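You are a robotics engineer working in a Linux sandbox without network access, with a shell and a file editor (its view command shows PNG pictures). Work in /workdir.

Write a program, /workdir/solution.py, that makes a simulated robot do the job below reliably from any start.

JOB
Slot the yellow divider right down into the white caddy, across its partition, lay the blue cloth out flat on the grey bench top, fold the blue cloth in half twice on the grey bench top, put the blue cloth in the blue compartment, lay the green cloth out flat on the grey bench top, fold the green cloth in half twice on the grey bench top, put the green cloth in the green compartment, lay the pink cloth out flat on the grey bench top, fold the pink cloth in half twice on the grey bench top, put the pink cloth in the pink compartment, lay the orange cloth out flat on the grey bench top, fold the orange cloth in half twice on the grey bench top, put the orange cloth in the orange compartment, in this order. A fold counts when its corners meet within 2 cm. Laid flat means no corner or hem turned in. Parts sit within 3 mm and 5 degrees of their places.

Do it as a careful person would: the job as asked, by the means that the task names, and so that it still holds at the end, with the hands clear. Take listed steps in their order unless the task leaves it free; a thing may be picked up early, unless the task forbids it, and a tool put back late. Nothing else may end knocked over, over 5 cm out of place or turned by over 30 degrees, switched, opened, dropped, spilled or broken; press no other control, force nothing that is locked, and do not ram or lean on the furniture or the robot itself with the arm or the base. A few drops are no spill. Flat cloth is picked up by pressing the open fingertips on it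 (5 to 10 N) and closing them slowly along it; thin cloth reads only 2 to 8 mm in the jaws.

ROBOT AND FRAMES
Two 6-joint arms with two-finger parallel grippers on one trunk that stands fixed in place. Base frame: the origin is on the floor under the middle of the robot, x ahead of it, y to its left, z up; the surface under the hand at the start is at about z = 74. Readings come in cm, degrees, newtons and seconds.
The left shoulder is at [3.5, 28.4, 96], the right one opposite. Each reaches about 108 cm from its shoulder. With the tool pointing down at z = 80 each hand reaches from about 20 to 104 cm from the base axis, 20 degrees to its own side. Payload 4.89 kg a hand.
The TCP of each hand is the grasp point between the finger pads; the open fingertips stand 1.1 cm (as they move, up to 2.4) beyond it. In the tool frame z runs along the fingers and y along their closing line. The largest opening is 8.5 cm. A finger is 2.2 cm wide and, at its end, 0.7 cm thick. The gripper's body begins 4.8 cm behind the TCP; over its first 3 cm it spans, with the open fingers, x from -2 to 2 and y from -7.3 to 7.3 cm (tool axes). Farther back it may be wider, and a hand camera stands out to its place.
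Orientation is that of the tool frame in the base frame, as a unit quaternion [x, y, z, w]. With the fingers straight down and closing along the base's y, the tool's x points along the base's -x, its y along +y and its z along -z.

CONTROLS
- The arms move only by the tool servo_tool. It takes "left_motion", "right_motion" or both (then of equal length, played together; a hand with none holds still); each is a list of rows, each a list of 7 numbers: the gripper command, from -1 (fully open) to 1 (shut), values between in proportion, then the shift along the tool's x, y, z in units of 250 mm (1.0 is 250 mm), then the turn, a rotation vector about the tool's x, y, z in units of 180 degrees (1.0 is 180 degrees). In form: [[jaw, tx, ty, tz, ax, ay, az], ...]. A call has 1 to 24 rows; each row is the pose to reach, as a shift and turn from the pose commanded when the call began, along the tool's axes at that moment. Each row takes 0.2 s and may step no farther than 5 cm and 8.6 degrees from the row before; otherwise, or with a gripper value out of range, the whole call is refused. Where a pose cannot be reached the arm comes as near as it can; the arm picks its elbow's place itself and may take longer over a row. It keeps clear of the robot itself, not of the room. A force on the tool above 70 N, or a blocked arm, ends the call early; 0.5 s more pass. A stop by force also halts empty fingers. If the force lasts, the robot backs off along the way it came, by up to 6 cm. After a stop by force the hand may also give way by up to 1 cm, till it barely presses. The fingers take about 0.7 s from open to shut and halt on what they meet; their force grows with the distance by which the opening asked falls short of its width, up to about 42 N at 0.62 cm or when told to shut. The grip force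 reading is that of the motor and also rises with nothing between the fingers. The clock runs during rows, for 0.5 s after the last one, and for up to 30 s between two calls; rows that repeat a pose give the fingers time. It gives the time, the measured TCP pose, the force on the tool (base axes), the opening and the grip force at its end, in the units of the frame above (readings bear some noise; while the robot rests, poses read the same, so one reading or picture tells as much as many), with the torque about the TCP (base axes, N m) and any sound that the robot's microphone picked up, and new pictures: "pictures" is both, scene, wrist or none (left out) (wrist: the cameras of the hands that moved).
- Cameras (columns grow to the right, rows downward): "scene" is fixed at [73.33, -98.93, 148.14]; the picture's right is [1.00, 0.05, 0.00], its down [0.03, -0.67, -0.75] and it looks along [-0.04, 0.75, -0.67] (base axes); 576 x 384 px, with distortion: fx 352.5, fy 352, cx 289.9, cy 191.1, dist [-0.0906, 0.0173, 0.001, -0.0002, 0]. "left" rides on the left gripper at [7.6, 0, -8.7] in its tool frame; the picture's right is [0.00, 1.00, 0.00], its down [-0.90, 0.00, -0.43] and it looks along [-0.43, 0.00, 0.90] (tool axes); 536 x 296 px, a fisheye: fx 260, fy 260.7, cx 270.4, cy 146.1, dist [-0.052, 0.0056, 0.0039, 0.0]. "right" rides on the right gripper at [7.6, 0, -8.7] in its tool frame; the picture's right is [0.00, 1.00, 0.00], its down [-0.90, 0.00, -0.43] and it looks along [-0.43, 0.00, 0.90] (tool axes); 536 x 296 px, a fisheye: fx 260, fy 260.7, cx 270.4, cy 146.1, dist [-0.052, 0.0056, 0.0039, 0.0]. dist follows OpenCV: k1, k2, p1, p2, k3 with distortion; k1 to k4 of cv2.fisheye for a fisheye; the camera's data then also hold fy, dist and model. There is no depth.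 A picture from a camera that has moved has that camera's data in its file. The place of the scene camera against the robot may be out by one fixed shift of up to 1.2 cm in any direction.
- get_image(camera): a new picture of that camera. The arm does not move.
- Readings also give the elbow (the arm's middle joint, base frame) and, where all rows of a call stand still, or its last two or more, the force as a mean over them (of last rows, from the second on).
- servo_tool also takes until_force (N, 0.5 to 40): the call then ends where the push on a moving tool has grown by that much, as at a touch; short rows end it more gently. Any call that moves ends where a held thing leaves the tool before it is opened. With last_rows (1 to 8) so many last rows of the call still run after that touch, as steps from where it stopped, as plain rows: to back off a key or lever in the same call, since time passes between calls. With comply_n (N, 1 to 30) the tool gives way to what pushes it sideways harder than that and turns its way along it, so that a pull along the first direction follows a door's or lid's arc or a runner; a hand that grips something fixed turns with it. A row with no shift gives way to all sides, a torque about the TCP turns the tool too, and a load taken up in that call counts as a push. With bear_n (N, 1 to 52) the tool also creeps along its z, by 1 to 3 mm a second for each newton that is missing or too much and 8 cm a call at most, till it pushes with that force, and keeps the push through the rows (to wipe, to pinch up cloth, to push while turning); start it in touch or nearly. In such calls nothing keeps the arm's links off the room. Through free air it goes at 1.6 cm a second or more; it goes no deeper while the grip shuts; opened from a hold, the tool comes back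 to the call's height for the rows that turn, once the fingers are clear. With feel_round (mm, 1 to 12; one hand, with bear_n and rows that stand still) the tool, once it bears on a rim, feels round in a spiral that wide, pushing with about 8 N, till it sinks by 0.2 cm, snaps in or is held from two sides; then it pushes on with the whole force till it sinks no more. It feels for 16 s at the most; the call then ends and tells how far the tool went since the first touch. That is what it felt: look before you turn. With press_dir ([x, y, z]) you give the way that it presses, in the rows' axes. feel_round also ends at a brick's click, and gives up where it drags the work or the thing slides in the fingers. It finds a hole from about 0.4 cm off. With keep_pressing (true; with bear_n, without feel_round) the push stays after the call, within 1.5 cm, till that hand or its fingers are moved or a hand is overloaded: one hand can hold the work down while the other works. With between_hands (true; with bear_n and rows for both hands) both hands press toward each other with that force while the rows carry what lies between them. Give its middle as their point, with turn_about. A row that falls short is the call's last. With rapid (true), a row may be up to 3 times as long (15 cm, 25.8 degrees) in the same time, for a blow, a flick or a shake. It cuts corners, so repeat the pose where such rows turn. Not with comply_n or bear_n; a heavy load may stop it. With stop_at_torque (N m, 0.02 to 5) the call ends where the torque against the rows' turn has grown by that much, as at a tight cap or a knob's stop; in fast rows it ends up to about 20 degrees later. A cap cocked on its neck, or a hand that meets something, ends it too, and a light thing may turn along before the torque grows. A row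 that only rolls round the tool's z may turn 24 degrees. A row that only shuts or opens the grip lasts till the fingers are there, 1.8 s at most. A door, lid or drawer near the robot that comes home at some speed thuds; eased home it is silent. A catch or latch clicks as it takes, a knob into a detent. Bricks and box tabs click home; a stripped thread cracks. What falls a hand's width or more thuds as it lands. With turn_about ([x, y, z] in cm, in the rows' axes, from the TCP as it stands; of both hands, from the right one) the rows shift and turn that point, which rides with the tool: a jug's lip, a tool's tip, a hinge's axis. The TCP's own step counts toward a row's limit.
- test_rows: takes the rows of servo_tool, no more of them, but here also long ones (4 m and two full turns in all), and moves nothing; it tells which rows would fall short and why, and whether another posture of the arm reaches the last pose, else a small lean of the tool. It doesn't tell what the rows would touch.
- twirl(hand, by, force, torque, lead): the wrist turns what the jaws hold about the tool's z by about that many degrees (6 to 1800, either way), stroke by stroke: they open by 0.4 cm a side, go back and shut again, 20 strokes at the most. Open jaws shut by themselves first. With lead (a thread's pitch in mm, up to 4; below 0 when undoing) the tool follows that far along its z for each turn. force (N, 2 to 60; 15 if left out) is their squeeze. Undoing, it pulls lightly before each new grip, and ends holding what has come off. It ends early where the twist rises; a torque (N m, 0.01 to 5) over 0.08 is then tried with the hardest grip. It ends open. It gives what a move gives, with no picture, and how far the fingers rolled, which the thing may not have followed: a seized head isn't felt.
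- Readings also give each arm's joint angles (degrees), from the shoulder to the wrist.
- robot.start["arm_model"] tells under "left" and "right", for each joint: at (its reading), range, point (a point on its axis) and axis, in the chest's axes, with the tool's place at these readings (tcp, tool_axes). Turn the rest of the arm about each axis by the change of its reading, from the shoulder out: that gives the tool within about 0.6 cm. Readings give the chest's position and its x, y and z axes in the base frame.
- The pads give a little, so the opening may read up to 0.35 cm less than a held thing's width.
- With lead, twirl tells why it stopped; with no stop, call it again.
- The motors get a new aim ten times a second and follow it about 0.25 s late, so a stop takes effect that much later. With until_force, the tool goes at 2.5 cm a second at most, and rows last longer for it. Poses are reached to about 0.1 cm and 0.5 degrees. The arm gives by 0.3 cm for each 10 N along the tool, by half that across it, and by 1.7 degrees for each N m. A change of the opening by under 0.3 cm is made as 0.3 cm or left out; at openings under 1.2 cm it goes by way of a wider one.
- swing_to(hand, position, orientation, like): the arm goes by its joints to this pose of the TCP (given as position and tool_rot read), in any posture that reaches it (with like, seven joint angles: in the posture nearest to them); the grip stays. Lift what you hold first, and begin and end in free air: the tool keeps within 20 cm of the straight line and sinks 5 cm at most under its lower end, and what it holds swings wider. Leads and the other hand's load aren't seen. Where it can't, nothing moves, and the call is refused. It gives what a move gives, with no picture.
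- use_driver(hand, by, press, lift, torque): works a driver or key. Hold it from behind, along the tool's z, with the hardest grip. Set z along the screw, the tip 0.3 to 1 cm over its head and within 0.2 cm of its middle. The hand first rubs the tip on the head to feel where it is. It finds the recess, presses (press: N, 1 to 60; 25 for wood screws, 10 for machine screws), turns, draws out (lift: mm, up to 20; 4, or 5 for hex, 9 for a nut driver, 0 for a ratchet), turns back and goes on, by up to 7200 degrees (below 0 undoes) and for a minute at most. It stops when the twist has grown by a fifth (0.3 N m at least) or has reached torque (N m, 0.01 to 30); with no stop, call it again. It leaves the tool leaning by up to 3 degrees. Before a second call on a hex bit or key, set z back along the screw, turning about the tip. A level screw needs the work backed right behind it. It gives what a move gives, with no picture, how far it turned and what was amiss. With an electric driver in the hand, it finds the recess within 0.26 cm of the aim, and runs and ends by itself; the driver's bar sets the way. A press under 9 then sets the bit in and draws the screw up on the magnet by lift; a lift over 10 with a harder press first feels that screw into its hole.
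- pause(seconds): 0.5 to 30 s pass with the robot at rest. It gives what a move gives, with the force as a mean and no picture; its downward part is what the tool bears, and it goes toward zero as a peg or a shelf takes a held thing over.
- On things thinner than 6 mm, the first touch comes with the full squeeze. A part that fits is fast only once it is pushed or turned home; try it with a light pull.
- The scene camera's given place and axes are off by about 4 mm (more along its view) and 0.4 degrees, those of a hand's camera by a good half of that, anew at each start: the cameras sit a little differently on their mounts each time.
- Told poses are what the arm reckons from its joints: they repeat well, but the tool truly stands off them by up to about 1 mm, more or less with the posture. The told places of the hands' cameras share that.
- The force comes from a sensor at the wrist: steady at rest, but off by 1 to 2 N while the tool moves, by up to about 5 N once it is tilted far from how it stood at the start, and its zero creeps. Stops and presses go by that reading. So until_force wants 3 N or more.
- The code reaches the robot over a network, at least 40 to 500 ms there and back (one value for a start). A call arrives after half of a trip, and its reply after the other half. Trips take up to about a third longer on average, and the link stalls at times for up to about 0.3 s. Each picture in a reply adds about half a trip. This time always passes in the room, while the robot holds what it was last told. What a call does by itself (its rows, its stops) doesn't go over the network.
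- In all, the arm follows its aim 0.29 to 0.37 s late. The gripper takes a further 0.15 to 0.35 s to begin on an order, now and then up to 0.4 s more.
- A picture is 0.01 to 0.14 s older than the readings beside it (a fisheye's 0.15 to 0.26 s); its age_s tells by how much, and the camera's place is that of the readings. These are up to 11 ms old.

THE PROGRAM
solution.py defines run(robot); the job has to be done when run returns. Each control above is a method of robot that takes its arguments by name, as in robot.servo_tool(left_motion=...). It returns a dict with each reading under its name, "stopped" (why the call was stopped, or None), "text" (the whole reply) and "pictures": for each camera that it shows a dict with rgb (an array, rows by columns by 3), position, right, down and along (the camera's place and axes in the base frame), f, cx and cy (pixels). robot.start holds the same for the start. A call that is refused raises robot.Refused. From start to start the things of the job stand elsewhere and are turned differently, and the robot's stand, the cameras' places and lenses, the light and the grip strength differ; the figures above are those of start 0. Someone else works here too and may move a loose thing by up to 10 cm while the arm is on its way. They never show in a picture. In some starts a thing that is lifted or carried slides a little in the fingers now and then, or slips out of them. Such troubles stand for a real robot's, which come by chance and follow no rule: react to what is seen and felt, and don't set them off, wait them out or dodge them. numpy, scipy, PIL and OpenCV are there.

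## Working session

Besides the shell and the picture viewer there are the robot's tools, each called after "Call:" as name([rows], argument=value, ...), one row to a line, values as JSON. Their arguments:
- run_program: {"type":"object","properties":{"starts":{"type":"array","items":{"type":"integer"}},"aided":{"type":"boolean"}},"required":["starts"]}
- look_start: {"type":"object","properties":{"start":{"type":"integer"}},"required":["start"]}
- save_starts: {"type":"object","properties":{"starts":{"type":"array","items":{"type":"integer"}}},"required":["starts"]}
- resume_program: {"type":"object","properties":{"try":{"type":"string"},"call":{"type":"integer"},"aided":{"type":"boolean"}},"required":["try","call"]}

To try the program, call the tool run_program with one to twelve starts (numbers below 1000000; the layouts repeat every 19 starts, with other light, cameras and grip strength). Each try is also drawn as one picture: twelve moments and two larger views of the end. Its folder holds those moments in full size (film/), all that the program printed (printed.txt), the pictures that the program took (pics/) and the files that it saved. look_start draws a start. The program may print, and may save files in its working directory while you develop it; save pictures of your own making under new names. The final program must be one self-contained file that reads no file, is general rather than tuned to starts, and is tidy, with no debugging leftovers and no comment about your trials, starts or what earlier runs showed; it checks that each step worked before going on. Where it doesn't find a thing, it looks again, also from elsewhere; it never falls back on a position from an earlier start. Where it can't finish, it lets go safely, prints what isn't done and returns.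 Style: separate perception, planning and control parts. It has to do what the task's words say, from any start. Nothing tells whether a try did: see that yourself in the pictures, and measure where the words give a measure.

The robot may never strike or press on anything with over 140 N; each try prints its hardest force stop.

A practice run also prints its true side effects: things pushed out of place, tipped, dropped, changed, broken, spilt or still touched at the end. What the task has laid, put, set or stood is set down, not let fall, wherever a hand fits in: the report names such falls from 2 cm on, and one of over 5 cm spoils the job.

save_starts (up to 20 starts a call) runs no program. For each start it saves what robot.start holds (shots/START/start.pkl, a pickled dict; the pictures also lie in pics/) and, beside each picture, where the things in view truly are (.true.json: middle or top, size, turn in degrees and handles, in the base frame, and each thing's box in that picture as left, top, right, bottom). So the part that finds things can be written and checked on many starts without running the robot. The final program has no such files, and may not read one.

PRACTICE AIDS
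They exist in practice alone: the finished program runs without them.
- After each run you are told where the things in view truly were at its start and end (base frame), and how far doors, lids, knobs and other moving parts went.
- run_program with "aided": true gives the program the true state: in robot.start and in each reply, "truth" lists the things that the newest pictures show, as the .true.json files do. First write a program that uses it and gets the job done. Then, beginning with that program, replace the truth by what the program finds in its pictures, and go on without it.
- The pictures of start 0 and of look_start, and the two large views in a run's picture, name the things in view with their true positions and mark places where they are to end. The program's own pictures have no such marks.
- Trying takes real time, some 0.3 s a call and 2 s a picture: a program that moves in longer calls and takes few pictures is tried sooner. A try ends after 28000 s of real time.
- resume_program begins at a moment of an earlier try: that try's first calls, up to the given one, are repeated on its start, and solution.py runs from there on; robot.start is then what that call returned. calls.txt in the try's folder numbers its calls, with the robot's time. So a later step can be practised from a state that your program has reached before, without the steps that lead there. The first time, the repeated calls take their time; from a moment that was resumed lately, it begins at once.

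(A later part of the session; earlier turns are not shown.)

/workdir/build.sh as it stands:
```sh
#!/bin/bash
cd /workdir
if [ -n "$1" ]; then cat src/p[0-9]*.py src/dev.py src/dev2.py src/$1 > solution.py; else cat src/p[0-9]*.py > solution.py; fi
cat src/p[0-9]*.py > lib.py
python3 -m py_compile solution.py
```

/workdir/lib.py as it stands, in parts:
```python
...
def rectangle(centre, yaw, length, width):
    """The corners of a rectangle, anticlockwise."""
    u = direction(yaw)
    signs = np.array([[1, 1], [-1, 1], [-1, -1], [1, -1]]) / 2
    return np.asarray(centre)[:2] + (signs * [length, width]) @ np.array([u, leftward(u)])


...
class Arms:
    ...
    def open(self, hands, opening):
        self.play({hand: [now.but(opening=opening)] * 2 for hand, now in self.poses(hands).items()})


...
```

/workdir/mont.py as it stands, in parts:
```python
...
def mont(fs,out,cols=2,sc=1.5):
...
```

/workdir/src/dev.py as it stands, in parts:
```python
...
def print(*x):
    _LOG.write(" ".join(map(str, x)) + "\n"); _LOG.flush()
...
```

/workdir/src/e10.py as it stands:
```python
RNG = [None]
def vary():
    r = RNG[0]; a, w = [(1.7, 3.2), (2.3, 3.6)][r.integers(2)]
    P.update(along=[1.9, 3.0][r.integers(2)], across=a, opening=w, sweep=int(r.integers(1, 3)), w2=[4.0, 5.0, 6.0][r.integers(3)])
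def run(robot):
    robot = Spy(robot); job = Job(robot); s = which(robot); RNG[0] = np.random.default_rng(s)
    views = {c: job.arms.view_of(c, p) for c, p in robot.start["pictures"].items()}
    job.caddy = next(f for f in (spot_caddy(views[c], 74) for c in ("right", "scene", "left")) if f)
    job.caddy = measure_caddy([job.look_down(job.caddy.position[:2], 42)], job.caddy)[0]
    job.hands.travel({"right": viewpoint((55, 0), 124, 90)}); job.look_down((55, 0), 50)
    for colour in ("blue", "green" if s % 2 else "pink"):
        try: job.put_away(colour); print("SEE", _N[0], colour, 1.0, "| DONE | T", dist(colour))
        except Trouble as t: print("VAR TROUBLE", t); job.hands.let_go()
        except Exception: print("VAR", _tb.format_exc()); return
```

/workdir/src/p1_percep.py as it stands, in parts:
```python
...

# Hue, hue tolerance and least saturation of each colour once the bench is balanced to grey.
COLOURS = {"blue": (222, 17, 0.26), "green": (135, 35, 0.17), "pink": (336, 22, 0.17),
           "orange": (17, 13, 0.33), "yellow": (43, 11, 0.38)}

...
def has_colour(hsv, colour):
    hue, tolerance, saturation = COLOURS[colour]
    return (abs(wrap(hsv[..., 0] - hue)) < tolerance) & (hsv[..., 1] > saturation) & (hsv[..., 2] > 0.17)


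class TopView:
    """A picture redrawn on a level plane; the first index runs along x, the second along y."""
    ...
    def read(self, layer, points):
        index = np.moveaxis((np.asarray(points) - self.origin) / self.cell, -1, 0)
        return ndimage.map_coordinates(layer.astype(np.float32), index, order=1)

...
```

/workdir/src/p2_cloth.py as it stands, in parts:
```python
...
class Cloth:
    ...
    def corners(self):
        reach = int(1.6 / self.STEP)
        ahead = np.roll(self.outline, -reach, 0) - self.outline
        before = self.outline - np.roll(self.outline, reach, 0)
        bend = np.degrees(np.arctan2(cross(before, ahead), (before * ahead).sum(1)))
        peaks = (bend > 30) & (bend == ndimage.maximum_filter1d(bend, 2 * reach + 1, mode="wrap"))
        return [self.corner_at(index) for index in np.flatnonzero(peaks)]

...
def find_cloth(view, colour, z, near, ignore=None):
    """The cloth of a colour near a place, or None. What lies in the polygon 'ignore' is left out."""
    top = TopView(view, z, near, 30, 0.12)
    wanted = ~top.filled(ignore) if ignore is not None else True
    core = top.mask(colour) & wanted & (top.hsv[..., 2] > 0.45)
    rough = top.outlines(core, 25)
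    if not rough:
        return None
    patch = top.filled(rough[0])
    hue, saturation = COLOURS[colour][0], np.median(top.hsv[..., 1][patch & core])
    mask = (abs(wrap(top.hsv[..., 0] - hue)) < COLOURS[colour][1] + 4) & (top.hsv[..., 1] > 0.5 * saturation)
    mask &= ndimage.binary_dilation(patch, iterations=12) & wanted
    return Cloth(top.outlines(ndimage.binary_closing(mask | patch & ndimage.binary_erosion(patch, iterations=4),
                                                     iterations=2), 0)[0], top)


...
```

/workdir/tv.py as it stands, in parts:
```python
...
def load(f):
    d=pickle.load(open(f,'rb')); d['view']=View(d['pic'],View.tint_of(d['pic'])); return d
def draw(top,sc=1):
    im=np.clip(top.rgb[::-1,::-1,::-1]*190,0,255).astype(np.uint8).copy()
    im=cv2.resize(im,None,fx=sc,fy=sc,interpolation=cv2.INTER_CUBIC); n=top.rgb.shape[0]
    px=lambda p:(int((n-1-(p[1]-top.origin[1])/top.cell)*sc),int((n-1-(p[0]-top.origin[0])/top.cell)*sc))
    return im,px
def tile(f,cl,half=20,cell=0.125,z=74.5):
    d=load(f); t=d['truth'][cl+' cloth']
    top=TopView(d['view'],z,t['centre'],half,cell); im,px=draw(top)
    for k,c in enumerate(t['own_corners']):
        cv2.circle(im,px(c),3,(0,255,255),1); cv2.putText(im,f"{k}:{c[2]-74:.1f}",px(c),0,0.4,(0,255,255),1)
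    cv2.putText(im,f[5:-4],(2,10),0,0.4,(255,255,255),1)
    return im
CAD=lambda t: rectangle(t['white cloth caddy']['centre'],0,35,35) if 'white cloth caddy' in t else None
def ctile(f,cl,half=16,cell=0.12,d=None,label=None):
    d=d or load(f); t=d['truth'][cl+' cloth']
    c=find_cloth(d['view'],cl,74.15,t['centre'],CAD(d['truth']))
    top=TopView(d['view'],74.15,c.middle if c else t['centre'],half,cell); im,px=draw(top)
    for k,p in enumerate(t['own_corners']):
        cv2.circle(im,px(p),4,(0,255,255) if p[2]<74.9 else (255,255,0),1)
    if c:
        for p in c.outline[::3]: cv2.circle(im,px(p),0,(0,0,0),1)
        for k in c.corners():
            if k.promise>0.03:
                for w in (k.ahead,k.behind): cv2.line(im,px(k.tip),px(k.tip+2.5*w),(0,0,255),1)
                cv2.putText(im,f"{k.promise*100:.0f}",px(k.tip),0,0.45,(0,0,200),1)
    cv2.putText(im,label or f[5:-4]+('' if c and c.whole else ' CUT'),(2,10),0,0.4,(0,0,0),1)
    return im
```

View /workdir/v/a.png

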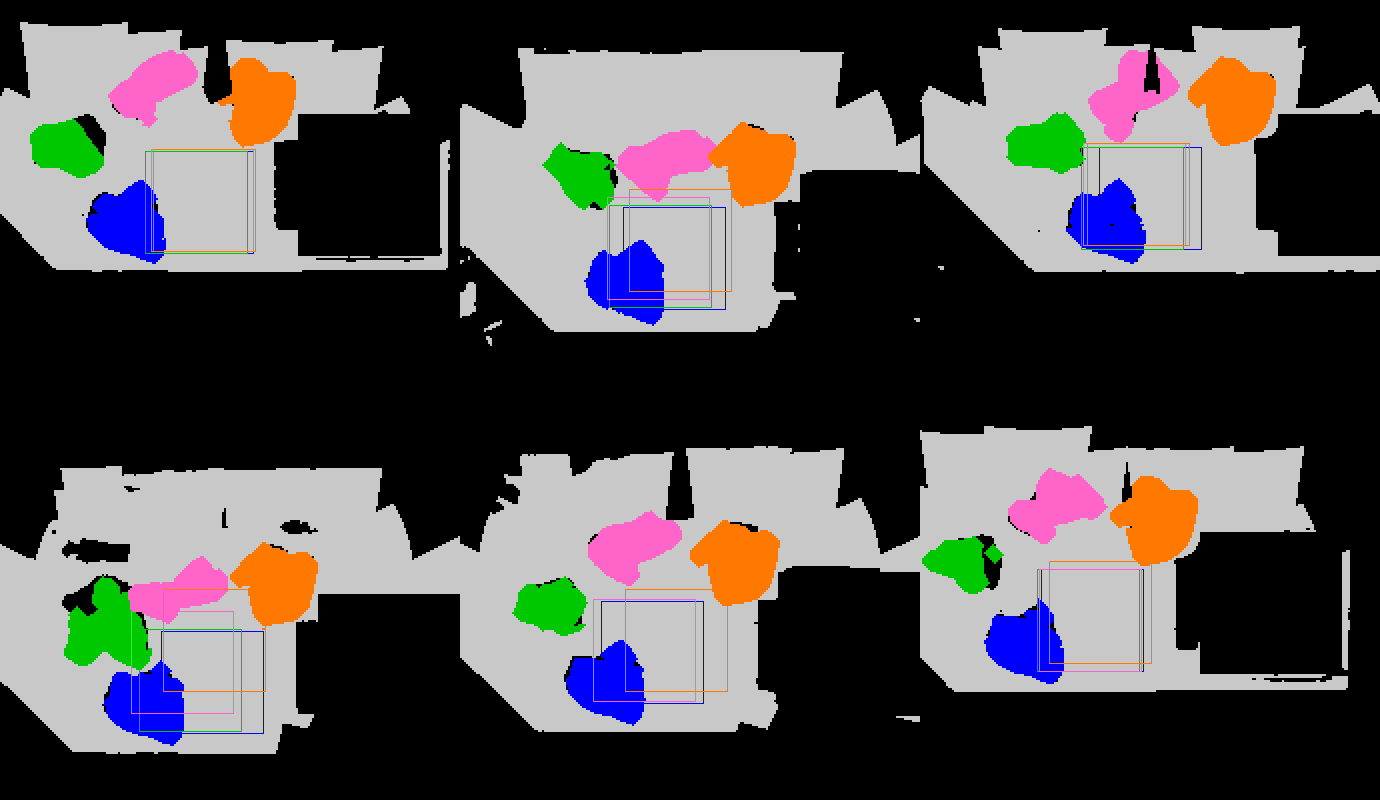

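```bash
cd /workdir && python3 - <<'E'
s=open('src/p1_percep.py').read()
s=s.replace('''# Hue, hue tolerance and least saturation of each colour once the bench is balanced to grey.
COLOURS = {"blue": (222, 17, 0.26), "green": (135, 35, 0.17), "pink": (336, 22, 0.17),
           "orange": (17, 13, 0.33), "yellow": (43, 11, 0.38)}''','''# Hue, hue tolerance, least saturation and least brightness of each colour, with the bench balanced to white.
COLOURS = {"blue": (222, 17, 0.3, 0.42), "green": (135, 35, 0.17, 0.17), "pink": (336, 22, 0.17, 0.25),
           "orange": (17, 13, 0.33, 0.3), "yellow": (43, 11, 0.38, 0.17)}''')
s=s.replace("hue, tolerance, saturation = COLOURS","hue, tolerance, saturation, brightness = COLOURS").replace("(hsv[..., 2] > 0.17)","(hsv[..., 2] > brightness)")
open('src/p1_percep.py','w').write(s)
s=open('src/p2_cloth.py').read()
s=s.replace(" & (top.hsv[..., 2] > 0.45)","").replace("> 0.68","> 0.64")
open('src/p2_cloth.py','w').write(s)
E
./build.sh e10.py
cat > sheet.py <<'E'
import sys,ast
from tv import *
run=sys.argv[1]; cols=int(sys.argv[2]) if len(sys.argv)>2 else 9; only=sys.argv[3].split(',') if len(sys.argv)>3 else None; T=[]
quiet=len(sys.argv)>4
for d in sorted(glob.glob(f'runs/{run}' if 'start' in run else f'runs/{run}_*')):
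    if not quiet: print('\n==',d[5:],end='')
    L=open(d+'/log.txt').read().split('\n'); plans={int(l.split()[1]):ast.literal_eval(l.split(' ',2)[2].split('|')[0]) for l in L if l.startswith('PLAN')}
    for l in L:
        if l.startswith('  #') or not l: continue
        if not quiet: print(('\n' if l.startswith(('SEE','VAR')) else '')+' '.join(l.replace(',','').split()).replace('[ ','[').replace('SEE ',''),end=' ')
        if l.startswith('SEE'):
            _,n,cl,th=l.split()[:4]; n=int(n); th=float(th)
            if only and str(th) not in only and cl not in only: continue
            f=f'{d}/v{n:04d}.pkl'; x=load(f); t=x['truth'].get(cl+' cloth')
            c=find_cloth(x['view'],cl,74+th,t['centre'] if t else x['view'].position,CAD(x['truth']) if th<1 else None)
            half=20 if th<.3 else 15 if th<.6 else 10
            top=TopView(x['view'],74+th,c.middle if c else x['view'].position,half,half/110); im,px=draw(top)
            for k,p in enumerate(t['own_corners'] if t else []): cv2.circle(im,px(p),3,(0,255,255) if p[2]<74.9 else (255,255,0),1)
            if c and th<.3:
                for k in c.corners():
                    if k.promise>0.05: cv2.putText(im,f"{k.promise*100:.0f}",px(k.tip),0,0.4,(0,0,200),1)
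            for h,a,b,yaw,_ in plans.get(n,[]): cv2.polylines(im,[np.array([px(q) for q in rectangle((a,b),yaw,2.2,4)])],True,(255,255,255))
            cv2.putText(im,f"{d.split('start')[1]}#{n}",(2,11),0,0.45,(0,0,255),1); T.append(im)
if T: mont(T,'v/a.png',cols,1)
E
```

```text
(no output)
```

Call:
run_program(starts=[0,3,8,13,16,17], aided=true)

```text
start 0: the program ran to its end; ended at 435 s after 133 calls; force stops 0; side effects: none; picture: runs/011_start0/film.png
truly, at the start (base frame, cm): yellow divider middle [64.0, -21.0, 77.2], turned -90.0 degrees; blue cloth middle [54.8, 20.2, 75.8], its own corners [[59.8, 21.9, 74.1], [52.1, 24.3, 74.1], [45.1, 11.2, 74.3], [65.0, 14.9, 74.1]], 36% lying open; grey bench top top [70.0, -12.7, 74.0], turned -90.0 degrees; blue compartment top [55.6, -33.6, 74.4], turned -90.0 degrees; green cloth middle [74.4, 30.7, 75.7], its own corners [[78.0, 31.1, 74.1], [74.8, 24.8, 74.1], [80.7, 28.3, 77.3], [77.4, 41.4, 74.1]], 24% lying open; green compartment top [55.6, -50.4, 74.4], turned -90.0 degrees; pink cloth middle [86.8, 13.5, 75.4], its own corners [[82.6, 21.9, 74.1], [83.2, 12.2, 74.1], [92.4, 2.2, 74.1], [97.4, 11.3, 74.5]], 29% lying open; pink compartment top [72.4, -33.6, 74.4], turned -90.0 degrees; orange cloth middle [86.2, -12.5, 75.5], its own corners [[84.2, -3.5, 74.1], [90.4, -11.4, 74.1], [91.0, -22.7, 74.5], [74.4, -9.6, 74.1]], 38% lying open; orange compartment top [72.4, -50.4, 74.4], turned -90.0 degrees; white cloth caddy middle [64.0, -42.0, 76.0], turned -90.0 degrees; divider stand middle [64.0, -21.0, 75.1], turned -90.0 degrees
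truly, at the end (base frame, cm): yellow divider middle [64.0, -21.0, 77.2], turned -90.0 degrees; blue cloth middle [55.9, -34.0, 75.0], its own corners [[61.9, -41.0, 74.7], [60.8, -40.0, 74.8], [61.4, -40.2, 74.9], [60.6, -38.6, 75.0]], 26% lying open; grey bench top top [70.0, -12.7, 74.0], turned -90.0 degrees; blue compartment top [55.6, -33.6, 74.4], turned -90.0 degrees; green cloth middle [74.4, 30.7, 75.7], its own corners [[78.0, 31.1, 74.1], [74.8, 24.8, 74.1], [80.7, 28.3, 77.3], [77.4, 41.4, 74.1]], 24% lying open; green compartment top [55.6, -50.4, 74.4], turned -90.0 degrees; pink cloth middle [64.5, 9.7, 74.8], its own corners [[67.7, -3.8, 74.3], [68.2, 11.1, 74.1], [51.9, 19.7, 74.9], [68.5, 9.0, 75.6]], 41% lying open; pink compartment top [72.4, -33.6, 74.4], turned -90.0 degrees; orange cloth middle [86.2, -12.4, 75.5], its own corners [[84.2, -3.4, 74.1], [90.4, -11.4, 74.1], [91.0, -22.7, 74.5], [74.2, -9.1, 74.1]], 38% lying open; orange compartment top [72.4, -50.4, 74.4], turned -90.0 degrees

start 3: the program ran to its end; ended at 90 s after 34 calls; force stops 0; side effects: cloth blue is still touched; picture: runs/011_start3/film.png
truly, at the start (base frame, cm): yellow divider middle [49.0, -21.0, 77.2], turned -90.0 degrees; blue cloth middle [39.7, 20.2, 75.8], its own corners [[44.8, 21.9, 74.1], [37.1, 24.3, 74.1], [30.1, 11.2, 74.3], [50.0, 14.9, 74.1]], 36% lying open; grey bench top top [55.0, -12.7, 74.0], turned -90.0 degrees; blue compartment top [40.6, -33.6, 74.4], turned -90.0 degrees; green cloth middle [60.5, 28.4, 75.6], its own corners [[64.4, 20.8, 74.1], [68.2, 32.6, 75.7], [51.0, 37.6, 74.1], [49.9, 19.9, 76.7]], 46% lying open; green compartment top [40.6, -50.4, 74.4], turned -90.0 degrees; pink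 cloth middle [67.0, 11.4, 75.5], its own corners [[63.3, 19.5, 74.1], [63.6, 12.1, 74.1], [72.3, -0.1, 74.1], [75.3, 4.7, 74.8]], 24% lying open; pink compartment top [57.4, -33.6, 74.4], turned -90.0 degrees; orange cloth middle [71.2, -12.5, 75.5], its own corners [[69.2, -3.4, 74.1], [75.4, -11.4, 74.1], [76.0, -22.7, 74.5], [59.4, -9.6, 74.1]], 38% lying open; orange compartment top [57.4, -50.4, 74.4], turned -90.0 degrees; white cloth caddy middle [49.0, -42.0, 76.0], turned -90.0 degrees; divider stand middle [49.0, -21.0, 75.1], turned -90.0 degrees
truly, at the end (base frame, cm): yellow divider middle [49.0, -21.0, 77.2], turned -90.0 degrees; blue cloth middle [46.8, 6.3, 74.7], its own corners [[50.9, -7.6, 74.5], [51.6, 9.1, 74.8], [37.3, 16.7, 75.1], [54.8, -0.8, 74.5]], 43% lying open; grey bench top top [55.0, -12.7, 74.0], turned -90.0 degrees; blue compartment top [40.6, -33.6, 74.4], turned -90.0 degrees; green cloth middle [60.5, 28.3, 75.5], its own corners [[64.4, 20.8, 74.1], [68.2, 32.6, 75.7], [50.8, 37.7, 74.1], [49.6, 18.5, 74.4]], 50% lying open; green compartment top [40.6, -50.4, 74.4], turned -90.0 degrees; pink cloth middle [67.1, 11.4, 75.4], its own corners [[63.4, 19.5, 74.1], [63.6, 12.1, 74.1], [72.3, -0.1, 74.1], [75.3, 4.7, 74.7]], 24% lying open; pink compartment top [57.4, -33.6, 74.4], turned -90.0 degrees; orange cloth middle [71.3, -12.6, 75.5], its own corners [[69.2, -3.4, 74.1], [75.4, -11.4, 74.1], [76.1, -22.7, 74.5], [59.7, -10.3, 74.2]], 37% lying open; orange compartment top [57.4, -50.4, 74.4], turned -90.0 degrees; divider stand middle [49.0, -21.0, 75.1], turned -90.0 degrees; white cloth caddy middle [49.0, -42.0, 76.0], turned -90.0 degrees

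start 8: the program ran to its end; ended at 190 s after 75 calls; force stops 0; side effects: cloth pink on the floor; cloth orange on the floor; picture: runs/011_start8/film.png
truly, at the start (base frame, cm): yellow divider middle [64.0, -16.0, 77.2], turned -90.0 degrees; blue cloth middle [54.8, 25.2, 75.8], its own corners [[59.8, 26.9, 74.1], [52.1, 29.3, 74.1], [45.1, 16.2, 74.3], [65.0, 19.9, 74.1]], 36% lying open; grey bench top top [70.0, -7.7, 74.0], turned -90.0 degrees; blue compartment top [55.6, -28.6, 74.4], turned -90.0 degrees; green cloth middle [80.2, 33.5, 75.7], its own corners [[83.4, 33.5, 74.1], [79.5, 27.1, 74.4], [86.2, 29.6, 76.4], [86.4, 42.1, 74.1]], 23% lying open; green compartment top [55.6, -45.4, 74.4], turned -90.0 degrees; pink cloth middle [84.8, 13.3, 75.5], its own corners [[80.5, 20.4, 74.1], [79.2, 12.7, 74.1], [91.3, 2.4, 74.2], [93.4, 7.7, 75.2]], 25% lying open; pink compartment top [72.4, -28.6, 74.4], turned -90.0 degrees; orange cloth middle [86.2, -7.5, 75.5], its own corners [[84.2, 1.4, 74.1], [90.4, -6.4, 74.1], [91.0, -17.7, 74.5], [74.4, -4.6, 74.1]], 38% lying open; orange compartment top [72.4, -45.4, 74.4], turned -90.0 degrees; divider stand middle [64.0, -16.0, 75.1], turned -90.0 degrees; white cloth caddy middle [64.0, -37.0, 76.0], turned -90.0 degrees
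truly, at the end (base frame, cm): yellow divider middle [64.0, -16.0, 77.2], turned -90.0 degrees; blue cloth middle [68.4, 10.6, 74.2], its own corners [[56.9, 23.6, 75.1], [58.1, -2.1, 75.3], [76.9, -1.9, 75.5], [77.2, 23.2, 74.9]], 78% lying open; grey bench top top [70.0, -7.7, 74.0], turned -90.0 degrees; blue compartment top [55.6, -28.6, 74.4], turned -90.0 degrees; green cloth middle [80.2, 33.5, 75.7], its own corners [[83.4, 33.5, 74.1], [79.5, 27.1, 74.4], [86.2, 29.6, 76.4], [86.4, 42.1, 74.1]], 23% lying open; green compartment top [55.6, -45.4, 74.4], turned -90.0 degrees; pink compartment top [72.4, -28.6, 74.4], turned -90.0 degrees; orange cloth middle [34.0, 21.2, 1.4], its own corners [[47.8, 25.9, 1.5], [35.1, 11.1, 1.1], [18.4, 24.8, 0.6], [30.0, 11.6, 0.3]], 37% lying open; orange compartment top [72.4, -45.4, 74.4], turned -90.0 degrees; white cloth caddy middle [64.0, -37.0, 76.0], turned -90.0 degrees

start 13: the program ran to its end; ended at 442 s after 149 calls; force stops 0; side effects: none; picture: runs/011_start13/film.png
truly, at the start (base frame, cm): yellow divider middle [69.0, -16.0, 77.2], turned -90.0 degrees; blue cloth middle [59.7, 25.2, 75.8], its own corners [[64.8, 26.9, 74.1], [57.1, 29.4, 74.1], [50.1, 16.2, 74.3], [70.0, 19.9, 74.1]], 36% lying open; grey bench top top [75.0, -7.7, 74.0], turned -90.0 degrees; blue compartment top [60.6, -28.6, 74.4], turned -90.0 degrees; green cloth middle [78.7, 36.3, 75.7], its own corners [[82.2, 36.0, 74.1], [80.5, 29.7, 74.4], [83.6, 34.7, 79.4], [82.6, 47.0, 74.1]], 27% lying open; green compartment top [60.6, -45.4, 74.4], turned -90.0 degrees; pink cloth middle [92.3, 18.5, 75.3], its own corners [[86.2, 22.8, 74.3], [85.2, 16.6, 74.1], [100.9, 10.0, 74.1], [101.8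, 12.9, 74.2]], 27% lying open; pink compartment top [77.4, -28.6, 74.4], turned -90.0 degrees; orange cloth middle [91.2, -7.5, 75.5], its own corners [[89.2, 1.6, 74.1], [95.4, -6.4, 74.1], [96.0, -17.7, 74.5], [79.4, -4.6, 74.1]], 38% lying open; orange compartment top [77.4, -45.4, 74.4], turned -90.0 degrees; white cloth caddy middle [69.0, -37.0, 76.0], turned -90.0 degrees; divider stand middle [69.0, -16.0, 75.1], turned -90.0 degrees
truly, at the end (base frame, cm): yellow divider middle [69.0, -17.7, 77.2], turned -90.0 degrees; blue cloth middle [59.6, -29.0, 75.0], its own corners [[65.2, -35.3, 75.3], [62.2, -36.3, 74.8], [64.4, -36.9, 74.9], [64.9, -35.1, 74.9]], 26% lying open; grey bench top top [75.0, -7.7, 74.0], turned -90.0 degrees; blue compartment top [60.6, -28.6, 74.4], turned -90.0 degrees; green cloth middle [60.2, -45.0, 74.9], its own corners [[67.1, -50.3, 74.6], [66.2, -51.8, 74.6], [66.0, -46.8, 74.5], [65.5, -50.4, 75.3]], 27% lying open; green compartment top [60.6, -45.4, 74.4], turned -90.0 degrees; pink cloth middle [92.3, 18.5, 75.3], its own corners [[86.2, 22.8, 74.3], [85.2, 16.6, 74.1], [100.9, 10.0, 74.1], [101.8, 12.9, 74.2]], 27% lying open; pink compartment top [77.4, -28.6, 74.4], turned -90.0 degrees; orange cloth middle [91.2, -7.5, 75.5], its own corners [[89.2, 1.6, 74.1], [95.4, -6.4, 74.1], [96.0, -17.7, 74.5], [79.5, -4.5, 74.1]], 38% lying open; orange compartment top [77.4, -45.4, 74.4], turned -90.0 degrees; white cloth caddy middle [69.0, -37.0, 76.0], turned -90.0 degrees; divider stand middle [69.0, -17.5, 75.1], turned -90.0 degrees

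start 16: the program ran to its end; ended at 309 s after 99 calls; force stops 0; side effects: none; picture: runs/011_start16/film.png
truly, at the start (base frame, cm): yellow divider middle [54.0, -16.0, 77.2], turned -90.0 degrees; blue cloth middle [44.8, 25.2, 75.8], its own corners [[49.8, 26.9, 74.1], [42.1, 29.3, 74.1], [35.1, 16.2, 74.3], [55.0, 19.9, 74.1]], 36% lying open; grey bench top top [60.0, -7.7, 74.0], turned -90.0 degrees; blue compartment top [45.6, -28.6, 74.4], turned -90.0 degrees; green cloth middle [69.7, 35.1, 75.7], its own corners [[73.0, 35.0, 74.1], [71.3, 28.5, 74.1], [75.4, 33.3, 77.3], [72.6, 45.4, 74.1]], 24% lying open; green compartment top [45.6, -45.4, 74.4], turned -90.0 degrees; pink cloth middle [70.9, 17.4, 75.5], its own corners [[66.1, 22.8, 74.2], [63.7, 16.3, 74.1], [79.0, 7.0, 74.1], [68.7, 19.6, 78.0]], 24% lying open; pink compartment top [62.4, -28.6, 74.4], turned -90.0 degrees; orange cloth middle [76.2, -7.5, 75.5], its own corners [[74.2, 1.5, 74.1], [80.4, -6.4, 74.1], [81.0, -17.7, 74.5], [64.4, -4.6, 74.1]], 38% lying open; orange compartment top [62.4, -45.4, 74.4], turned -90.0 degrees; white cloth caddy middle [54.0, -37.0, 76.0], turned -90.0 degrees; divider stand middle [54.0, -16.0, 75.1], turned -90.0 degrees
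truly, at the end (base frame, cm): yellow divider middle [54.9, -15.4, 77.2], turned -89.0 degrees; blue cloth middle [44.5, 25.4, 75.7], its own corners [[49.9, 27.0, 74.1], [42.1, 29.3, 74.1], [32.8, 17.3, 74.3], [55.8, 22.3, 74.1]], 40% lying open; grey bench top top [60.0, -7.7, 74.0], turned -90.0 degrees; blue compartment top [45.6, -28.6, 74.4], turned -90.0 degrees; green cloth middle [69.7, 35.1, 75.7], its own corners [[73.0, 35.0, 74.1], [71.3, 28.5, 74.1], [75.4, 33.3, 77.3], [72.6, 45.4, 74.1]], 24% lying open; green compartment top [45.6, -45.4, 74.4], turned -90.0 degrees; pink cloth middle [45.9, 3.9, 74.3], its own corners [[58.9, -8.2, 74.2], [57.2, 17.5, 74.1], [32.4, 13.3, 74.4], [34.4, -8.5, 74.5]], 93% lying open; pink compartment top [62.4, -28.6, 74.4], turned -90.0 degrees; orange cloth middle [76.3, -7.4, 75.5], its own corners [[74.2, 1.6, 74.1], [80.4, -6.4, 74.1], [81.0, -17.7, 74.5], [64.5, -4.7, 74.1]], 37% lying open; orange compartment top [62.4, -45.4, 74.4], turned -90.0 degrees; divider stand middle [54.9, -15.2, 75.1], turned -89.0 degrees; white cloth caddy middle [54.0, -37.0, 76.0], turned -90.0 degrees

start 17: the program ran to its end; ended at 328 s after 117 calls; force stops 0; side effects: none; picture: runs/011_start17/film.png
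truly, at the start (base frame, cm): yellow divider middle [54.0, -26.0, 77.2], turned -90.0 degrees; blue cloth middle [44.8, 15.2, 75.8], its own corners [[49.8, 16.9, 74.1], [42.1, 19.3, 74.1], [35.1, 6.2, 74.3], [55.0, 9.9, 74.1]], 36% lying open; grey bench top top [60.0, -17.7, 74.0], turned -90.0 degrees; blue compartment top [45.6, -38.6, 74.4], turned -90.0 degrees; green cloth middle [70.9, 23.4, 75.6], its own corners [[75.9, 22.5, 74.1], [68.7, 16.3, 74.1], [75.5, 20.4, 76.1], [79.1, 30.3, 74.1]], 25% lying open; green compartment top [45.6, -55.4, 74.4], turned -90.0 degrees; pink cloth middle [74.9, 4.0, 75.2], its own corners [[70.5, 10.0, 74.2], [66.8, 4.4, 74.1], [80.3, -7.6, 74.3], [82.1, -4.0, 74.2]], 28% lying open; pink compartment top [62.4, -38.6, 74.4], turned -90.0 degrees; orange cloth middle [76.2, -17.5, 75.5], its own corners [[74.2, -8.5, 74.1], [80.4, -16.4, 74.1], [81.0, -27.7, 74.5], [64.4, -14.6, 74.1]], 38% lying open; orange compartment top [62.4, -55.4, 74.4], turned -90.0 degrees; divider stand middle [54.0, -26.0, 75.1], turned -90.0 degrees; white cloth caddy middle [54.0, -47.0, 76.0], turned -90.0 degrees
truly, at the end (base frame, cm): yellow divider middle [54.0, -26.1, 77.2], turned -90.0 degrees; blue cloth middle [46.1, -38.8, 74.8], its own corners [[52.7, -45.1, 74.9], [52.0, -44.1, 74.5], [52.6, -44.1, 74.6], [52.8, -44.7, 74.6]], 28% lying open; grey bench top top [60.0, -17.7, 74.0], turned -90.0 degrees; blue compartment top [45.6, -38.6, 74.4], turned -90.0 degrees; green cloth middle [48.8, -55.5, 75.9], its own corners [[51.5, -48.8, 74.6], [52.7, -48.6, 74.6], [60.4, -53.1, 74.6], [52.5, -53.1, 74.7]], 32% lying open; green compartment top [45.6, -55.4, 74.4], turned -90.0 degrees; pink cloth middle [75.0, 4.0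, 75.1], its own corners [[70.5, 10.0, 74.2], [66.8, 4.5, 74.1], [80.3, -7.6, 74.3], [82.1, -4.1, 74.2]], 28% lying open; pink compartment top [62.4, -38.6, 74.4], turned -90.0 degrees; orange cloth middle [76.2, -17.5, 75.5], its own corners [[74.2, -8.5, 74.1], [80.4, -16.4, 74.1], [81.0, -27.7, 74.5], [64.4, -14.6, 74.1]], 38% lying open; orange compartment top [62.4, -55.4, 74.4], turned -90.0 degrees; white cloth caddy middle [54.0, -47.0, 76.0], turned -90.0 degrees; divider stand middle [54.0, -26.0, 75.1], turned -90.0 degrees
```

```bash
cd /workdir; python3 sheet.py 011 9 | cut -c1-260
```

```text
== 011_start0
6 blue 0.15 | [54.8 18.1] 231 [19. 18.1 14.7 17.1] 5.4 | T [8.1 14.9 20.2 8.7 18.2 16.0] [0.1 0.1 0.3 0.1] 0.36 top5.7 PLAN 6 [('l' 61.2 15.1 -143.7 18.0) ('r' 48.9 12.8 -11.4 18.0)] | [62. 7.] 180 3.0 2.3 3.6 2 40 4.0 1 0.0s PINCH [0.2 0.2] SPAN 18.6 
17 blue 0.15 | [60.7 7. ] 632 [25.1 25.2 25.3 25. ] 0.4 | T [25.5 25.6 25.2 25.7 36.2 35.9] [0.4 0.1 0.4 0.1] 0.99 top0.7 PINCH [0.2 0.2] 
25 blue 0.4 | [60.3 6.9] 318 [25.4 12.6 25.2 12.6] 0.6 | T [25.3 0.2 25.4 0.4 25.4 25.3] [0.6 0.1 0.1 0.2] 0.51 top1.3 PINCH [0.24] 
33 blue 0.7 | [61. 7.7] 162 [12.6 12.8 13.3 12.7] 1.6 | T [1.9 0.9 2.6 4.0 1.4 2.5] [1.3 0.6 0.7 0.4] 0.26 top3.0 
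41 blue 0.7 | [60.9 7.3] 163 [13.1 12.6 13.1 12.7] 1.2 | T [2.0 1.0 2.4 3.3 1.1 2.4] [0.1 0.6 0.5 0.4] 0.27 top3.2 
49 blue 1.0 | DONE | T [1.5 0.6 1.8 2.7 0.9 1.4] [0.7 0.8 0.9 1. ] 0.26 top3.1 
51 pink 0.15 | [88.3 12.3] 183 [18.5 13.7 17.3 12.5] 3.8 | T [9.7 13.6 10.4 18.2 22.0 14.2] [0.1 0.1 0.1 0.5] 0.29 top5.4 PLAN 51 [('l' 95.1 11.2 138.5 -15.0)] | [62.5 12. ] -60 1.9 1.7 3.2 1 40 4.0 1 0.0s PINCH [0.2] 
63 pink 0.15 | [67.6 3.8] 258 [29.1 13.6 28.6 14.4] 7.7 | T [16.1 7.7 23.9 22.3 8.4 28.3] [0.3 0.1 0.5 1.3] 0.41 top2.8 PLAN 63 [('l' 73.2 -8.7 -145.5 0.0)] | [62.5 12.5] -60 3.0 1.7 3.2 2 40 6.0 1 0.1s PINCH [0.8] 
74 pink 0.15 | [65. 6.1] 386 [21.9 20.2 23.5 21.1] 4.3 | T [19.7 7.1 23.7 19.3 20.6 28.3] [0.2 0.6 2.1 2. ] 0.6 top3.3 PLAN 74 [('l' 58.9 15.9 -19.6 10.0) ('r' 71.8 11.8 180.0 10.0)] | [62.5 7.5] 180 3.0 2.3 3.6 2 40 6.0 1 0.0s PINCH [0.24 0.2] SPAN 15.1 
86 pink 0.15 | [61. 9.2] 507 [25.2 19.8 25.3 20.2] 1.2 | T [23.3 19.3 23.3 17.8 29.2 30.3] [0.3 0.1 0.1 1. ] 0.78 top2.3 PLAN 86 [('l' 69.2 18.5 -94.8 0.0) ('r' 68.5 -1.0 93.0 0.0)] | [62.5 7.5] 180 3.0 2.3 3.6 2 40 6.0 1 0.0s PINCH [0.2 0.44] SPAN 20.0 
97 pink 0.15 | [61.6 7.8] 517 [25.1 22.1 25.3 22.2] 2.0 | T [24.3 20.3 23.1 18.0 29.3 31.6] [0.1 0.5 1.8 1.5] 0.81 top2.0 PLAN 97 [('l' 71.2 16.5 -114.6 0.0) ('r' 69.6 -2.2 90.0 0.0)] | [62.5 7.5] 180 3.0 1.7 3.2 2 40 4.0 1 0.0s PINCH [0.68 0.44] SPAN 19.1 
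108 pink 0.15 | [60.2 7.8] 551 [25. 23.5 25.6 24. ] 2.2 | T [22.5 24.6 23.2 18.8 31.8 30.9] [0.3 0.5 0.1 0.9] 0.86 top2.0 PLAN 108 [('l' 69.7 17.4 -90.0 0.0)] | [62.5 12.5] -60 3.0 1.7 3.2 2 40 4.0 1 0.1s PINCH [0.2] 
121 pink 0.15 | [66.9 7.4] 229 [25.2 13.2 22.4 13. ] 5.7 | T [5.1 23.5 21.9 9.4 18.8 11.9] [0.1 4.3 1.2 0.1] 0.36 top4.3 PLAN 121 [('r' 71.8 -2.5 31.4 0.0)] | [62.5 7.5] 120 3.0 2.3 3.6 2 40 4.0 1 0.1s PINCH [0.36] 
VAR TROUBLE a hand fell short of its goal 
VAR TROUBLE a hand fell short of its goal 
== 011_start13
6 blue 0.15 | [59.6 23.4] 230 [19. 18. 14.6 17. ] 5.4 | T [8.1 14.9 20.2 8.7 18.2 16.0] [0.1 0.1 0.3 0.1] 0.36 top5.7 PLAN 6 [('l' 65.9 20.4 -144.2 18.0) ('r' 53.8 18.1 -11.2 18.0)] | [64.5 3.5] 180 3.0 2.3 3.6 2 40 6.0 1 0.0s PINCH [0.21 0.21] SPAN 19.3 
18 blue 0.15 | [63.4 3.7] 630 [25.1 25.1 25.1 25. ] 0.5 | T [25.5 25.3 25.2 25.6 36.1 35.8] [0.4 0.1 0.7 0.2] 0.99 top0.7 PINCH [0.21 0.24] 
26 blue 0.4 | [63.3 3.9] 317 [25.3 12.5 25.9 12.4] 0.7 | T [25.6 0.8 25.4 1.2 26.3 24.7] [0.6 0.1 0.1 0.2] 0.52 top1.3 PINCH [0.35] 
34 blue 0.7 | [62.7 3.5] 152 [12.4 11.5 12.7 13.1] 0.9 | T [3.3 2.4 0.6 0.5 1.1 2.7] [0.7 0.1 0.1 0.4] 0.25 top3.2 
42 blue 0.7 | [62.8 3.5] 152 [11.6 12.5 13.5 12.1] 0.9 | T [3.0 2.2 1.2 0.2 1.3 2.8] [0.8 0.3 0.2 0.5] 0.25 top3.3 
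50 blue 1.0 | DONE | T [3.2 2.3 1.9 0.4 1.8 3.0] [1.3 0.8 0.9 0.9] 0.26 top3.5 
52 green 0.15 | [78. 38.1] 169 [17.8 12.3 15.9 14.5] 6.3 | T [6.5 5.9 12.3 11.0 1.9 17.4] [0.1 0.4 5.4 0.1] 0.27 top5.4 PLAN 52 [('l' 80.8 44.1 -80.4 0.0)] | [65.5 13.5] -90 3.0 1.7 3.2 2 40 4.0 1 0.0s PINCH [0.28] 
62 green 0.15 | [68. 6.5] 299 [26.3 17.9 21.4 17.2] 7.6 | T [13.6 8.4 23.6 23.3 19.9 26.0] [0.2 0.3 0.5 2.5] 0.48 top3.0 PLAN 62 [('l' 76.3 10.0 -111.2 0.0)] | [64. 10.] -90 1.9 1.7 3.2 2 40 6.0 1 0.1s PINCH [0.24] 
72 green 0.15 | [65.2 5.6] 263 [28. 11.4 31.1 13.3] 6.8 | T [13.8 16.4 19.2 12.4 30.0 6.8] [2.4 0.1 0.1 0.3] 0.44 top3.7 PLAN 72 [('l' 62.2 17.3 -43.2 0.0)] | [64.5 10.5] -90 3.0 2.3 3.6 2 40 4.0 1 0.1s PINCH [0.21] 
82 green 0.15 | [66.7 5.1] 235 [28.1 9.6 21.6 11.5] 2.2 | T [4.0 23.4 21.5 11.6 27.0 8.2] [3.1 2.5 1.7 1.1] 0.39 top3.3 PLAN 82 [('l' 65.4 15.5 -22.9 0.0)] | [64.5 9. ] -90 3.0 2.3 3.6 1 40 6.0 1 0.1s PINCH [0.21] 
92 green 0.15 | [64.2 0. ] 382 [23.5 22. 21.9 23.5] 8.7 | T [6.9 20.7 23.9 21.1 27.3 19.9] [0.1 0.1 2.3 0.4] 0.62 top3.8 PLAN 92 [('l' 54.3 4.3 29.3 10.0) ('r' 71.9 9.0 177.4 10.0)] | [64.5 5.5] 180 1.9 2.3 3.6 1 40 6.0 1 0.0s PINCH [0.21 0.28] SPAN 19.7 
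104 green 0.15 | [62.2 5.7] 574 [24.1 23.9 24.8 23.6] 1.3 | T [25.0 24.6 23.9 25.0 35.3 34.4] [0.4 0.1 0.2 0.1] 0.91 top1.5 PLAN 104 [('l' 72.2 15.9 -95.9 0.0) ('r' 71.3 -5.0 87.0 0.0)] | [64.5 6. ] 180 1.9 2.3 3.6 2 40 5.0 1 0.0s PINCH [0.24 0.24] SPAN 21.0 
117 green 0.15 | [67. 5.7] 615 [24.6 24.8 24.7 25.1] 0.4 | T [24.7 25.0 25.2 25.3 35.9 35.0] [0.3 0.7 1. 0.5] 0.97 top1.1 PINCH [0.21 0.24] 
125 green 0.4 | [67.3 5.6] 321 [25.2 13. 26.8 12.1] 1.9 | T [25.3 3.4 25.4 1.9 27.2 23.5] [0.1 0.1 1.1 0.6] 0.52 top1.3 PINCH [0.32] 
133 green 0.7 | [66.5 6. ] 156 [12. 12.1 13.2 12.9] 1.1 | T [1.4 2.6 1.7 1.8 2.4 1.0] [0.1 0.1 0.1 0.8] 0.26 top2.4 
141 green 0.7 | [66.9 5.6] 156 [13.5 11.9 11.9 13.1] 1.2 | T [1.8 2.3 0.9 1.7 2.1 1.5] [0.1 0.1 0.1 0.9] 0.26 top2.4 
149 green 1.0 | DONE | T [1.7 5.0 3.6 1.6 3.7 1.6] [0.6 0.6 0.5 1.3] 0.27 top3.2 
== 011_start16
VAR TROUBLE a hand fell short of its goal 
11 pink 0.15 | [71.1 16.1] 147 [20.1 11.8 21.4 10.5] 5.6 | T [6.9 17.9 16.3 4.1 20.4 6.0] [0.2 0.1 0.1 4. ] 0.24 top5.1 PLAN 11 [('l' 74.9 8.2 -161.9 0.0)] | [50. 7.] -120 3.0 2.3 3.6 2 40 5.0 1 0.1s PINCH [0.15] 
23 pink 0.15 | [45.7 -1.1] 272 [27.2 11.3 23.3 12. ] 2.9 | T [6.2 22.5 11.6 17.0 25.6 16.5] [0.2 0.1 0.1 0.1] 0.43 top4.4 PLAN 23 [('l' 47.0 -11.8 82.1 0.0)] | [49.5 6.5] 60 1.9 2.3 3.6 2 40 5.0 1 0.1s PINCH [0.24] 
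33 pink 0.15 | [52.8 7.1] 267 [29.6 14.6 21.5 12.6] 5.8 | T [8.9 18.4 20.9 7.0 26.1 2.5] [0.3 0.4 1.2 1. ] 0.43 top2.3 PLAN 33 [('l' 48.3 -1.9 -1.2 0.0)] | [49. 6.5] 60 3.0 1.7 3.2 1 40 4.0 1 0.1s PINCH [0.24] 
43 pink 0.15 | [52. 6.2] 315 [31.4 13.3 31.3 15.8] 8.2 | T [20.8 10.0 15.3 19.2 30.2 6.3] [1.3 1.6 0.1 0.1] 0.5 top3.9 PLAN 43 [('l' 50.8 -5.9 29.7 0.0)] | [50. 7.] 60 3.0 1.7 3.2 1 40 6.0 1 0.1s PINCH [0.44] 
55 pink 0.15 | [57. 16.9] 242 [24.1 15.6 28.2 10.6] 9.6 | T [11.1 19.2 17.6 6.5 24.1 9.1] [0.2 2.1 0.6 2.3] 0.39 top3.4 PLAN 55 [('l' 61.1 26.6 -126.0 0.0) ('r' 48.2 10.6 54.5 0.0)] | [49.5 2. ] 0 1.9 2.3 3.6 1 40 6.0 1 0.0s PINCH [0.48 0.44] SPAN 25.0 
66 pink 0.15 | [56.9 1.5] 320 [25.9 21.6 23.7 22.6] 14.0 | T [25.2 21.0 13.4 12.5 25.4 17.0] [1.1 1. 0.8 1.8] 0.51 top3.9 PLAN 66 [('l' 47.3 4.5 -62.0 0.0) ('r' 61.3 -11.3 133.9 0.0)] | [50. 2.] 0 1.9 1.7 3.2 2 40 6.0 1 0.0s PINCH [0.15 0.32] SPAN 22.1 
77 pink 0.15 | [49.5 2.7] 596 [24.1 24. 25.2 24.7] 1.3 | T [24.8 24.9 21.4 23.7 34.0 33.0] [0.1 0.1 1.9 1.8] 0.93 top1.9 PLAN 77 [('l' 59.5 12.9 -100.9 0.0) ('r' 59.2 -8.2 95.5 0.0)] | [51. 3.5] 180 1.9 2.3 3.6 1 40 6.0 1 0.0s PINCH [0.2 0.2] SPAN 21.5 
88 pink 0.15 | [46.5 3.6] 532 [25.1 20.7 24.3 22.8] 1.8 | T [25.3 20.3 22.4 18.7 29.8 31.7] [0.3 0.9 0.1 0.1] 0.84 top1.5 PLAN 88 [('l' 56.0 11.4 -91.8 0.0) ('r' 55.7 -5.6 88.7 0.0)] | [50. 3.] 180 3.0 1.7 3.2 1 40 6.0 1 0.0s PINCH [0.24 0.15] SPAN 17.1 
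VAR TROUBLE it would not lie flat 
== 011_start17
6 blue 0.15 | [44.7 13. ] 227 [18.9 17.9 14.6 16.9] 5.4 | T [8.1 14.9 20.2 8.7 18.2 16.0] [0.1 0.1 0.3 0.1] 0.36 top5.7 PLAN 6 [('l' 50.9 9.9 -144.7 18.0) ('r' 38.8 7.7 -12.0 18.0)] | [51. 1.5] 180 3.0 2.3 3.6 1 40 4.0 1 0.0s PINCH [0.25 0.2] SPAN 18.7 
17 blue 0.15 | [51.7 1.4] 624 [25.1 25.1 24.9 24.9] 0.5 | T [25.4 25.1 24.9 25.2 35.9 35.2] [0.4 0.1 1.2 1.6] 0.98 top1.6 PINCH [0.25 0.25] 
25 blue 0.4 | [51.1 1.5] 314 [25.2 12.4 25.3 12.5] 0.7 | T [25.4 0.4 25.3 0.5 25.8 24.9] [0.5 0.1 0.2 0.1] 0.51 top1.3 PINCH [0.47] 
33 blue 0.7 | [51.3 2.1] 161 [13.1 12.8 12.5 12.5] 0.7 | T [3.2 2.2 0.9 0.5 1.3 3.0] [0.5 0.1 0.1 0.1] 0.27 top2.4 
41 blue 0.7 | [51.2 1.7] 161 [13.2 12.7 12.4 12.6] 0.8 | T [2.8 2.2 0.6 0.5 1.1 2.7] [0.2 0.1 0.1 0.2] 0.27 top2.0 
49 blue 1.0 | DONE | T [1.2 0.6 0.6 0.4 1.0 1.0] [0.9 0.5 0.6 0.6] 0.28 top2.5 
51 green 0.15 | [71.2 24.2] 146 [17.3 12.6 16.5 10.7] 3.9 | T [9.5 7.9 10.5 8.4 2.1 17.4] [0.1 0.1 2.1 0.1] 0.25 top4.9 PLAN 51 [('l' 76.0 28.5 -117.6 18.0) ('r' 66.6 19.9 -28.0 18.0)] | [51.5 5. ] 180 3.0 1.7 3.2 2 40 5.0 1 0.0s PINCH [0.2 0.2] SPAN 12.5 
62 green 0.15 | [41.8 5.8] 234 [20.1 19. 14.4 13. ] 4.5 | T [8.8 16.2 19.2 9.5 19.2 16.8] [0.2 2.4 -0.1 0.1] 0.38 top3.8 PLAN 62 [('l' 47.6 12.3 -81.0 0.0)] | [51.5 4. ] -90 1.9 1.7 3.2 1 40 5.0 1 0.1s PINCH [0.25] 
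74 green 0.15 | [53. -3.8] 288 [23.6 17.1 24.5 18.1] 10.0 | T [14.7 15.3 24.4 18.0 6.4 25.1] [0.3 0.1 0.7 2.1] 0.47 top2.9 PLAN 74 [('l' 47.6 2.5 -78.7 0.0) ('r' 50.7 -15.8 106.5 0.0)] | [51.5 5. ] 0 1.9 2.3 3.6 2 40 5.0 1 0.0s PINCH [0.2 0.25] SPAN 19.5 
85 green 0.15 | [53.1 5.7] 623 [25.2 24.8 24.8 25. ] 0.4 | T [25.2 25.3 25.4 25.5 36.1 35.6] [0.1 1.5 0.1 0.1] 1.0 top1.5 PINCH [0.2 0.25] 
93 green 0.4 | [53.4 5.7] 313 [25.3 12.4 25.3 12.4] 0.6 | T [25.4 0.4 25.7 0.6 25.7 25.4] [0.1 0.8 0.1 0.1] 0.52 top1.5 PINCH [0.93] 
101 green 0.7 | [53.2 6.8] 171 [14.7 12.6 13.1 12.4] 1.4 | T [2.0 2.3 2.6 1.9 4.0 2.0] [0.4 0.1 0.1 0.1] 0.3 top2.5 
109 green 0.7 | [53.4 7.4] 175 [16.5 12.2 12.9 13.1] 2.3 | T [1.8 4.2 2.7 3.5 5.8 2.5] [0.2 0.1 0.3 0.1] 0.29 top2.7 
117 green 1.0 | DONE | T [1.2 8.9 7.9 4.4 9.9 4.5] [0.6 0.6 0.6 0.7] 0.32 top4.8 
== 011_start3
7 blue 0.15 | [40. 18.1] 229 [18.9 17.9 14.6 17. ] 5.5 | T [8.1 14.9 20.2 8.7 18.2 16.0] [0.1 0.1 0.3 0.1] 0.36 top5.7 PLAN 7 [('l' 47.1 15.7 -144.2 10.0) ('r' 33.1 13.1 -12.1 10.0)] | [45.5 1.5] 180 1.9 2.3 3.6 1 40 4.0 1 0.0s PINCH [0.25 0.15] 
VAR TROUBLE the cloth slipped out of the fingers 
19 blue 0.15 | [60.8 -8.1] 153 [15.6 13.8 17.9 13.9] 6.1 | T [19.2 6.1 11.5 11.6 17.0 9.8] [0.5 1.1 0.9 0.2] 0.26 top4.8 PLAN 19 [('l' 57.4 -11.7 4.7 0.0)] | [46. 5.] 120 3.0 1.7 3.2 2 40 5.0 1 0.1s PINCH [0.25] 
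VAR TROUBLE a hand fell short of its goal 
VAR TROUBLE a hand fell short of its goal 
VAR TROUBLE a hand fell short of its goal 
== 011_start8
6 blue 0.15 | [54.9 23.1] 234 [19.1 18.2 14.8 17.1] 5.5 | T [8.1 14.9 20.2 8.7 18.2 16.0] [0.1 0.1 0.3 0.1] 0.36 top5.7 PLAN 6 [('l' 62.2 20.7 -143.6 10.0) ('r' 47.8 18.0 -11.5 10.0)] | [59. 7.] 180 1.9 2.3 3.6 1 40 6.0 1 0.0s PINCH [0.2 0.2] SPAN 21.2 
18 blue 0.15 | [55.3 7.4] 574 [25.3 22.7 25.2 22.8] 0.5 | T [25.5 20.7 25.2 20.7 33.1 32.4] [0.4 0.1 0.8 0.7] 0.9 top0.9 PLAN 18 [('l' 64.4 18.7 -85.5 0.0) ('r' 65.3 -2.7 88.7 0.0)] | [61. 10.5] 180 1.9 1.7 3.2 2 40 6.0 1 0.0s PINCH [0.2 0.23] SPAN 21.8 
29 blue 0.15 | [63.4 10.4] 563 [25.2 22.2 25.5 22. ] 0.3 | T [25.5 20.0 25.7 20.0 32.8 32.1] [1.2 1.3 0.1 0.1] 0.89 top1.4 PLAN 29 [('l' 72.1 20.1 -90.0 0.0) ('r' 72.3 0.5 90.0 0.0)] | [61. 10.5] 180 3.0 2.3 3.6 1 40 5.0 1 0.0s PINCH [0.2 0.2] SPAN 19.5 
40 blue 0.15 | [56.2 10.7] 538 [25. 21.3 25.6 21. ] 0.3 | T [25.7 18.4 24.7 18.3 31.5 30.9] [0.1 0.1 1.4 1.8] 0.84 top1.8 PLAN 40 [('l' 47.6 21.2 -87.1 0.0) ('r' 47.8 -0.1 90.5 0.0)] | [61. 10.5] 0 1.9 2.3 3.6 1 40 5.0 1 0.0s PINCH [0.29 0.29] SPAN 21.4 
VAR TROUBLE a hand fell short of its goal 
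56 pink 0.15 | [85.3 12.2] 156 [21.6 11.5 22. 11.5] 5.4 | T [7.7 16.0 5.7 18.1 21.0 15.2] [0.1 0.1 0.2 1.2] 0.25 top5.3 PLAN 56 [('r' 88.9 3.9 8.9 15.0)] | [47. 24.] 120 1.9 1.7 3.2 2 40 5.0 1 0.0s PINCH [0.2] 
VAR TROUBLE a hand fell short of its goal 
VAR TROUBLE the pink cloth is nowhere to be seen 
```

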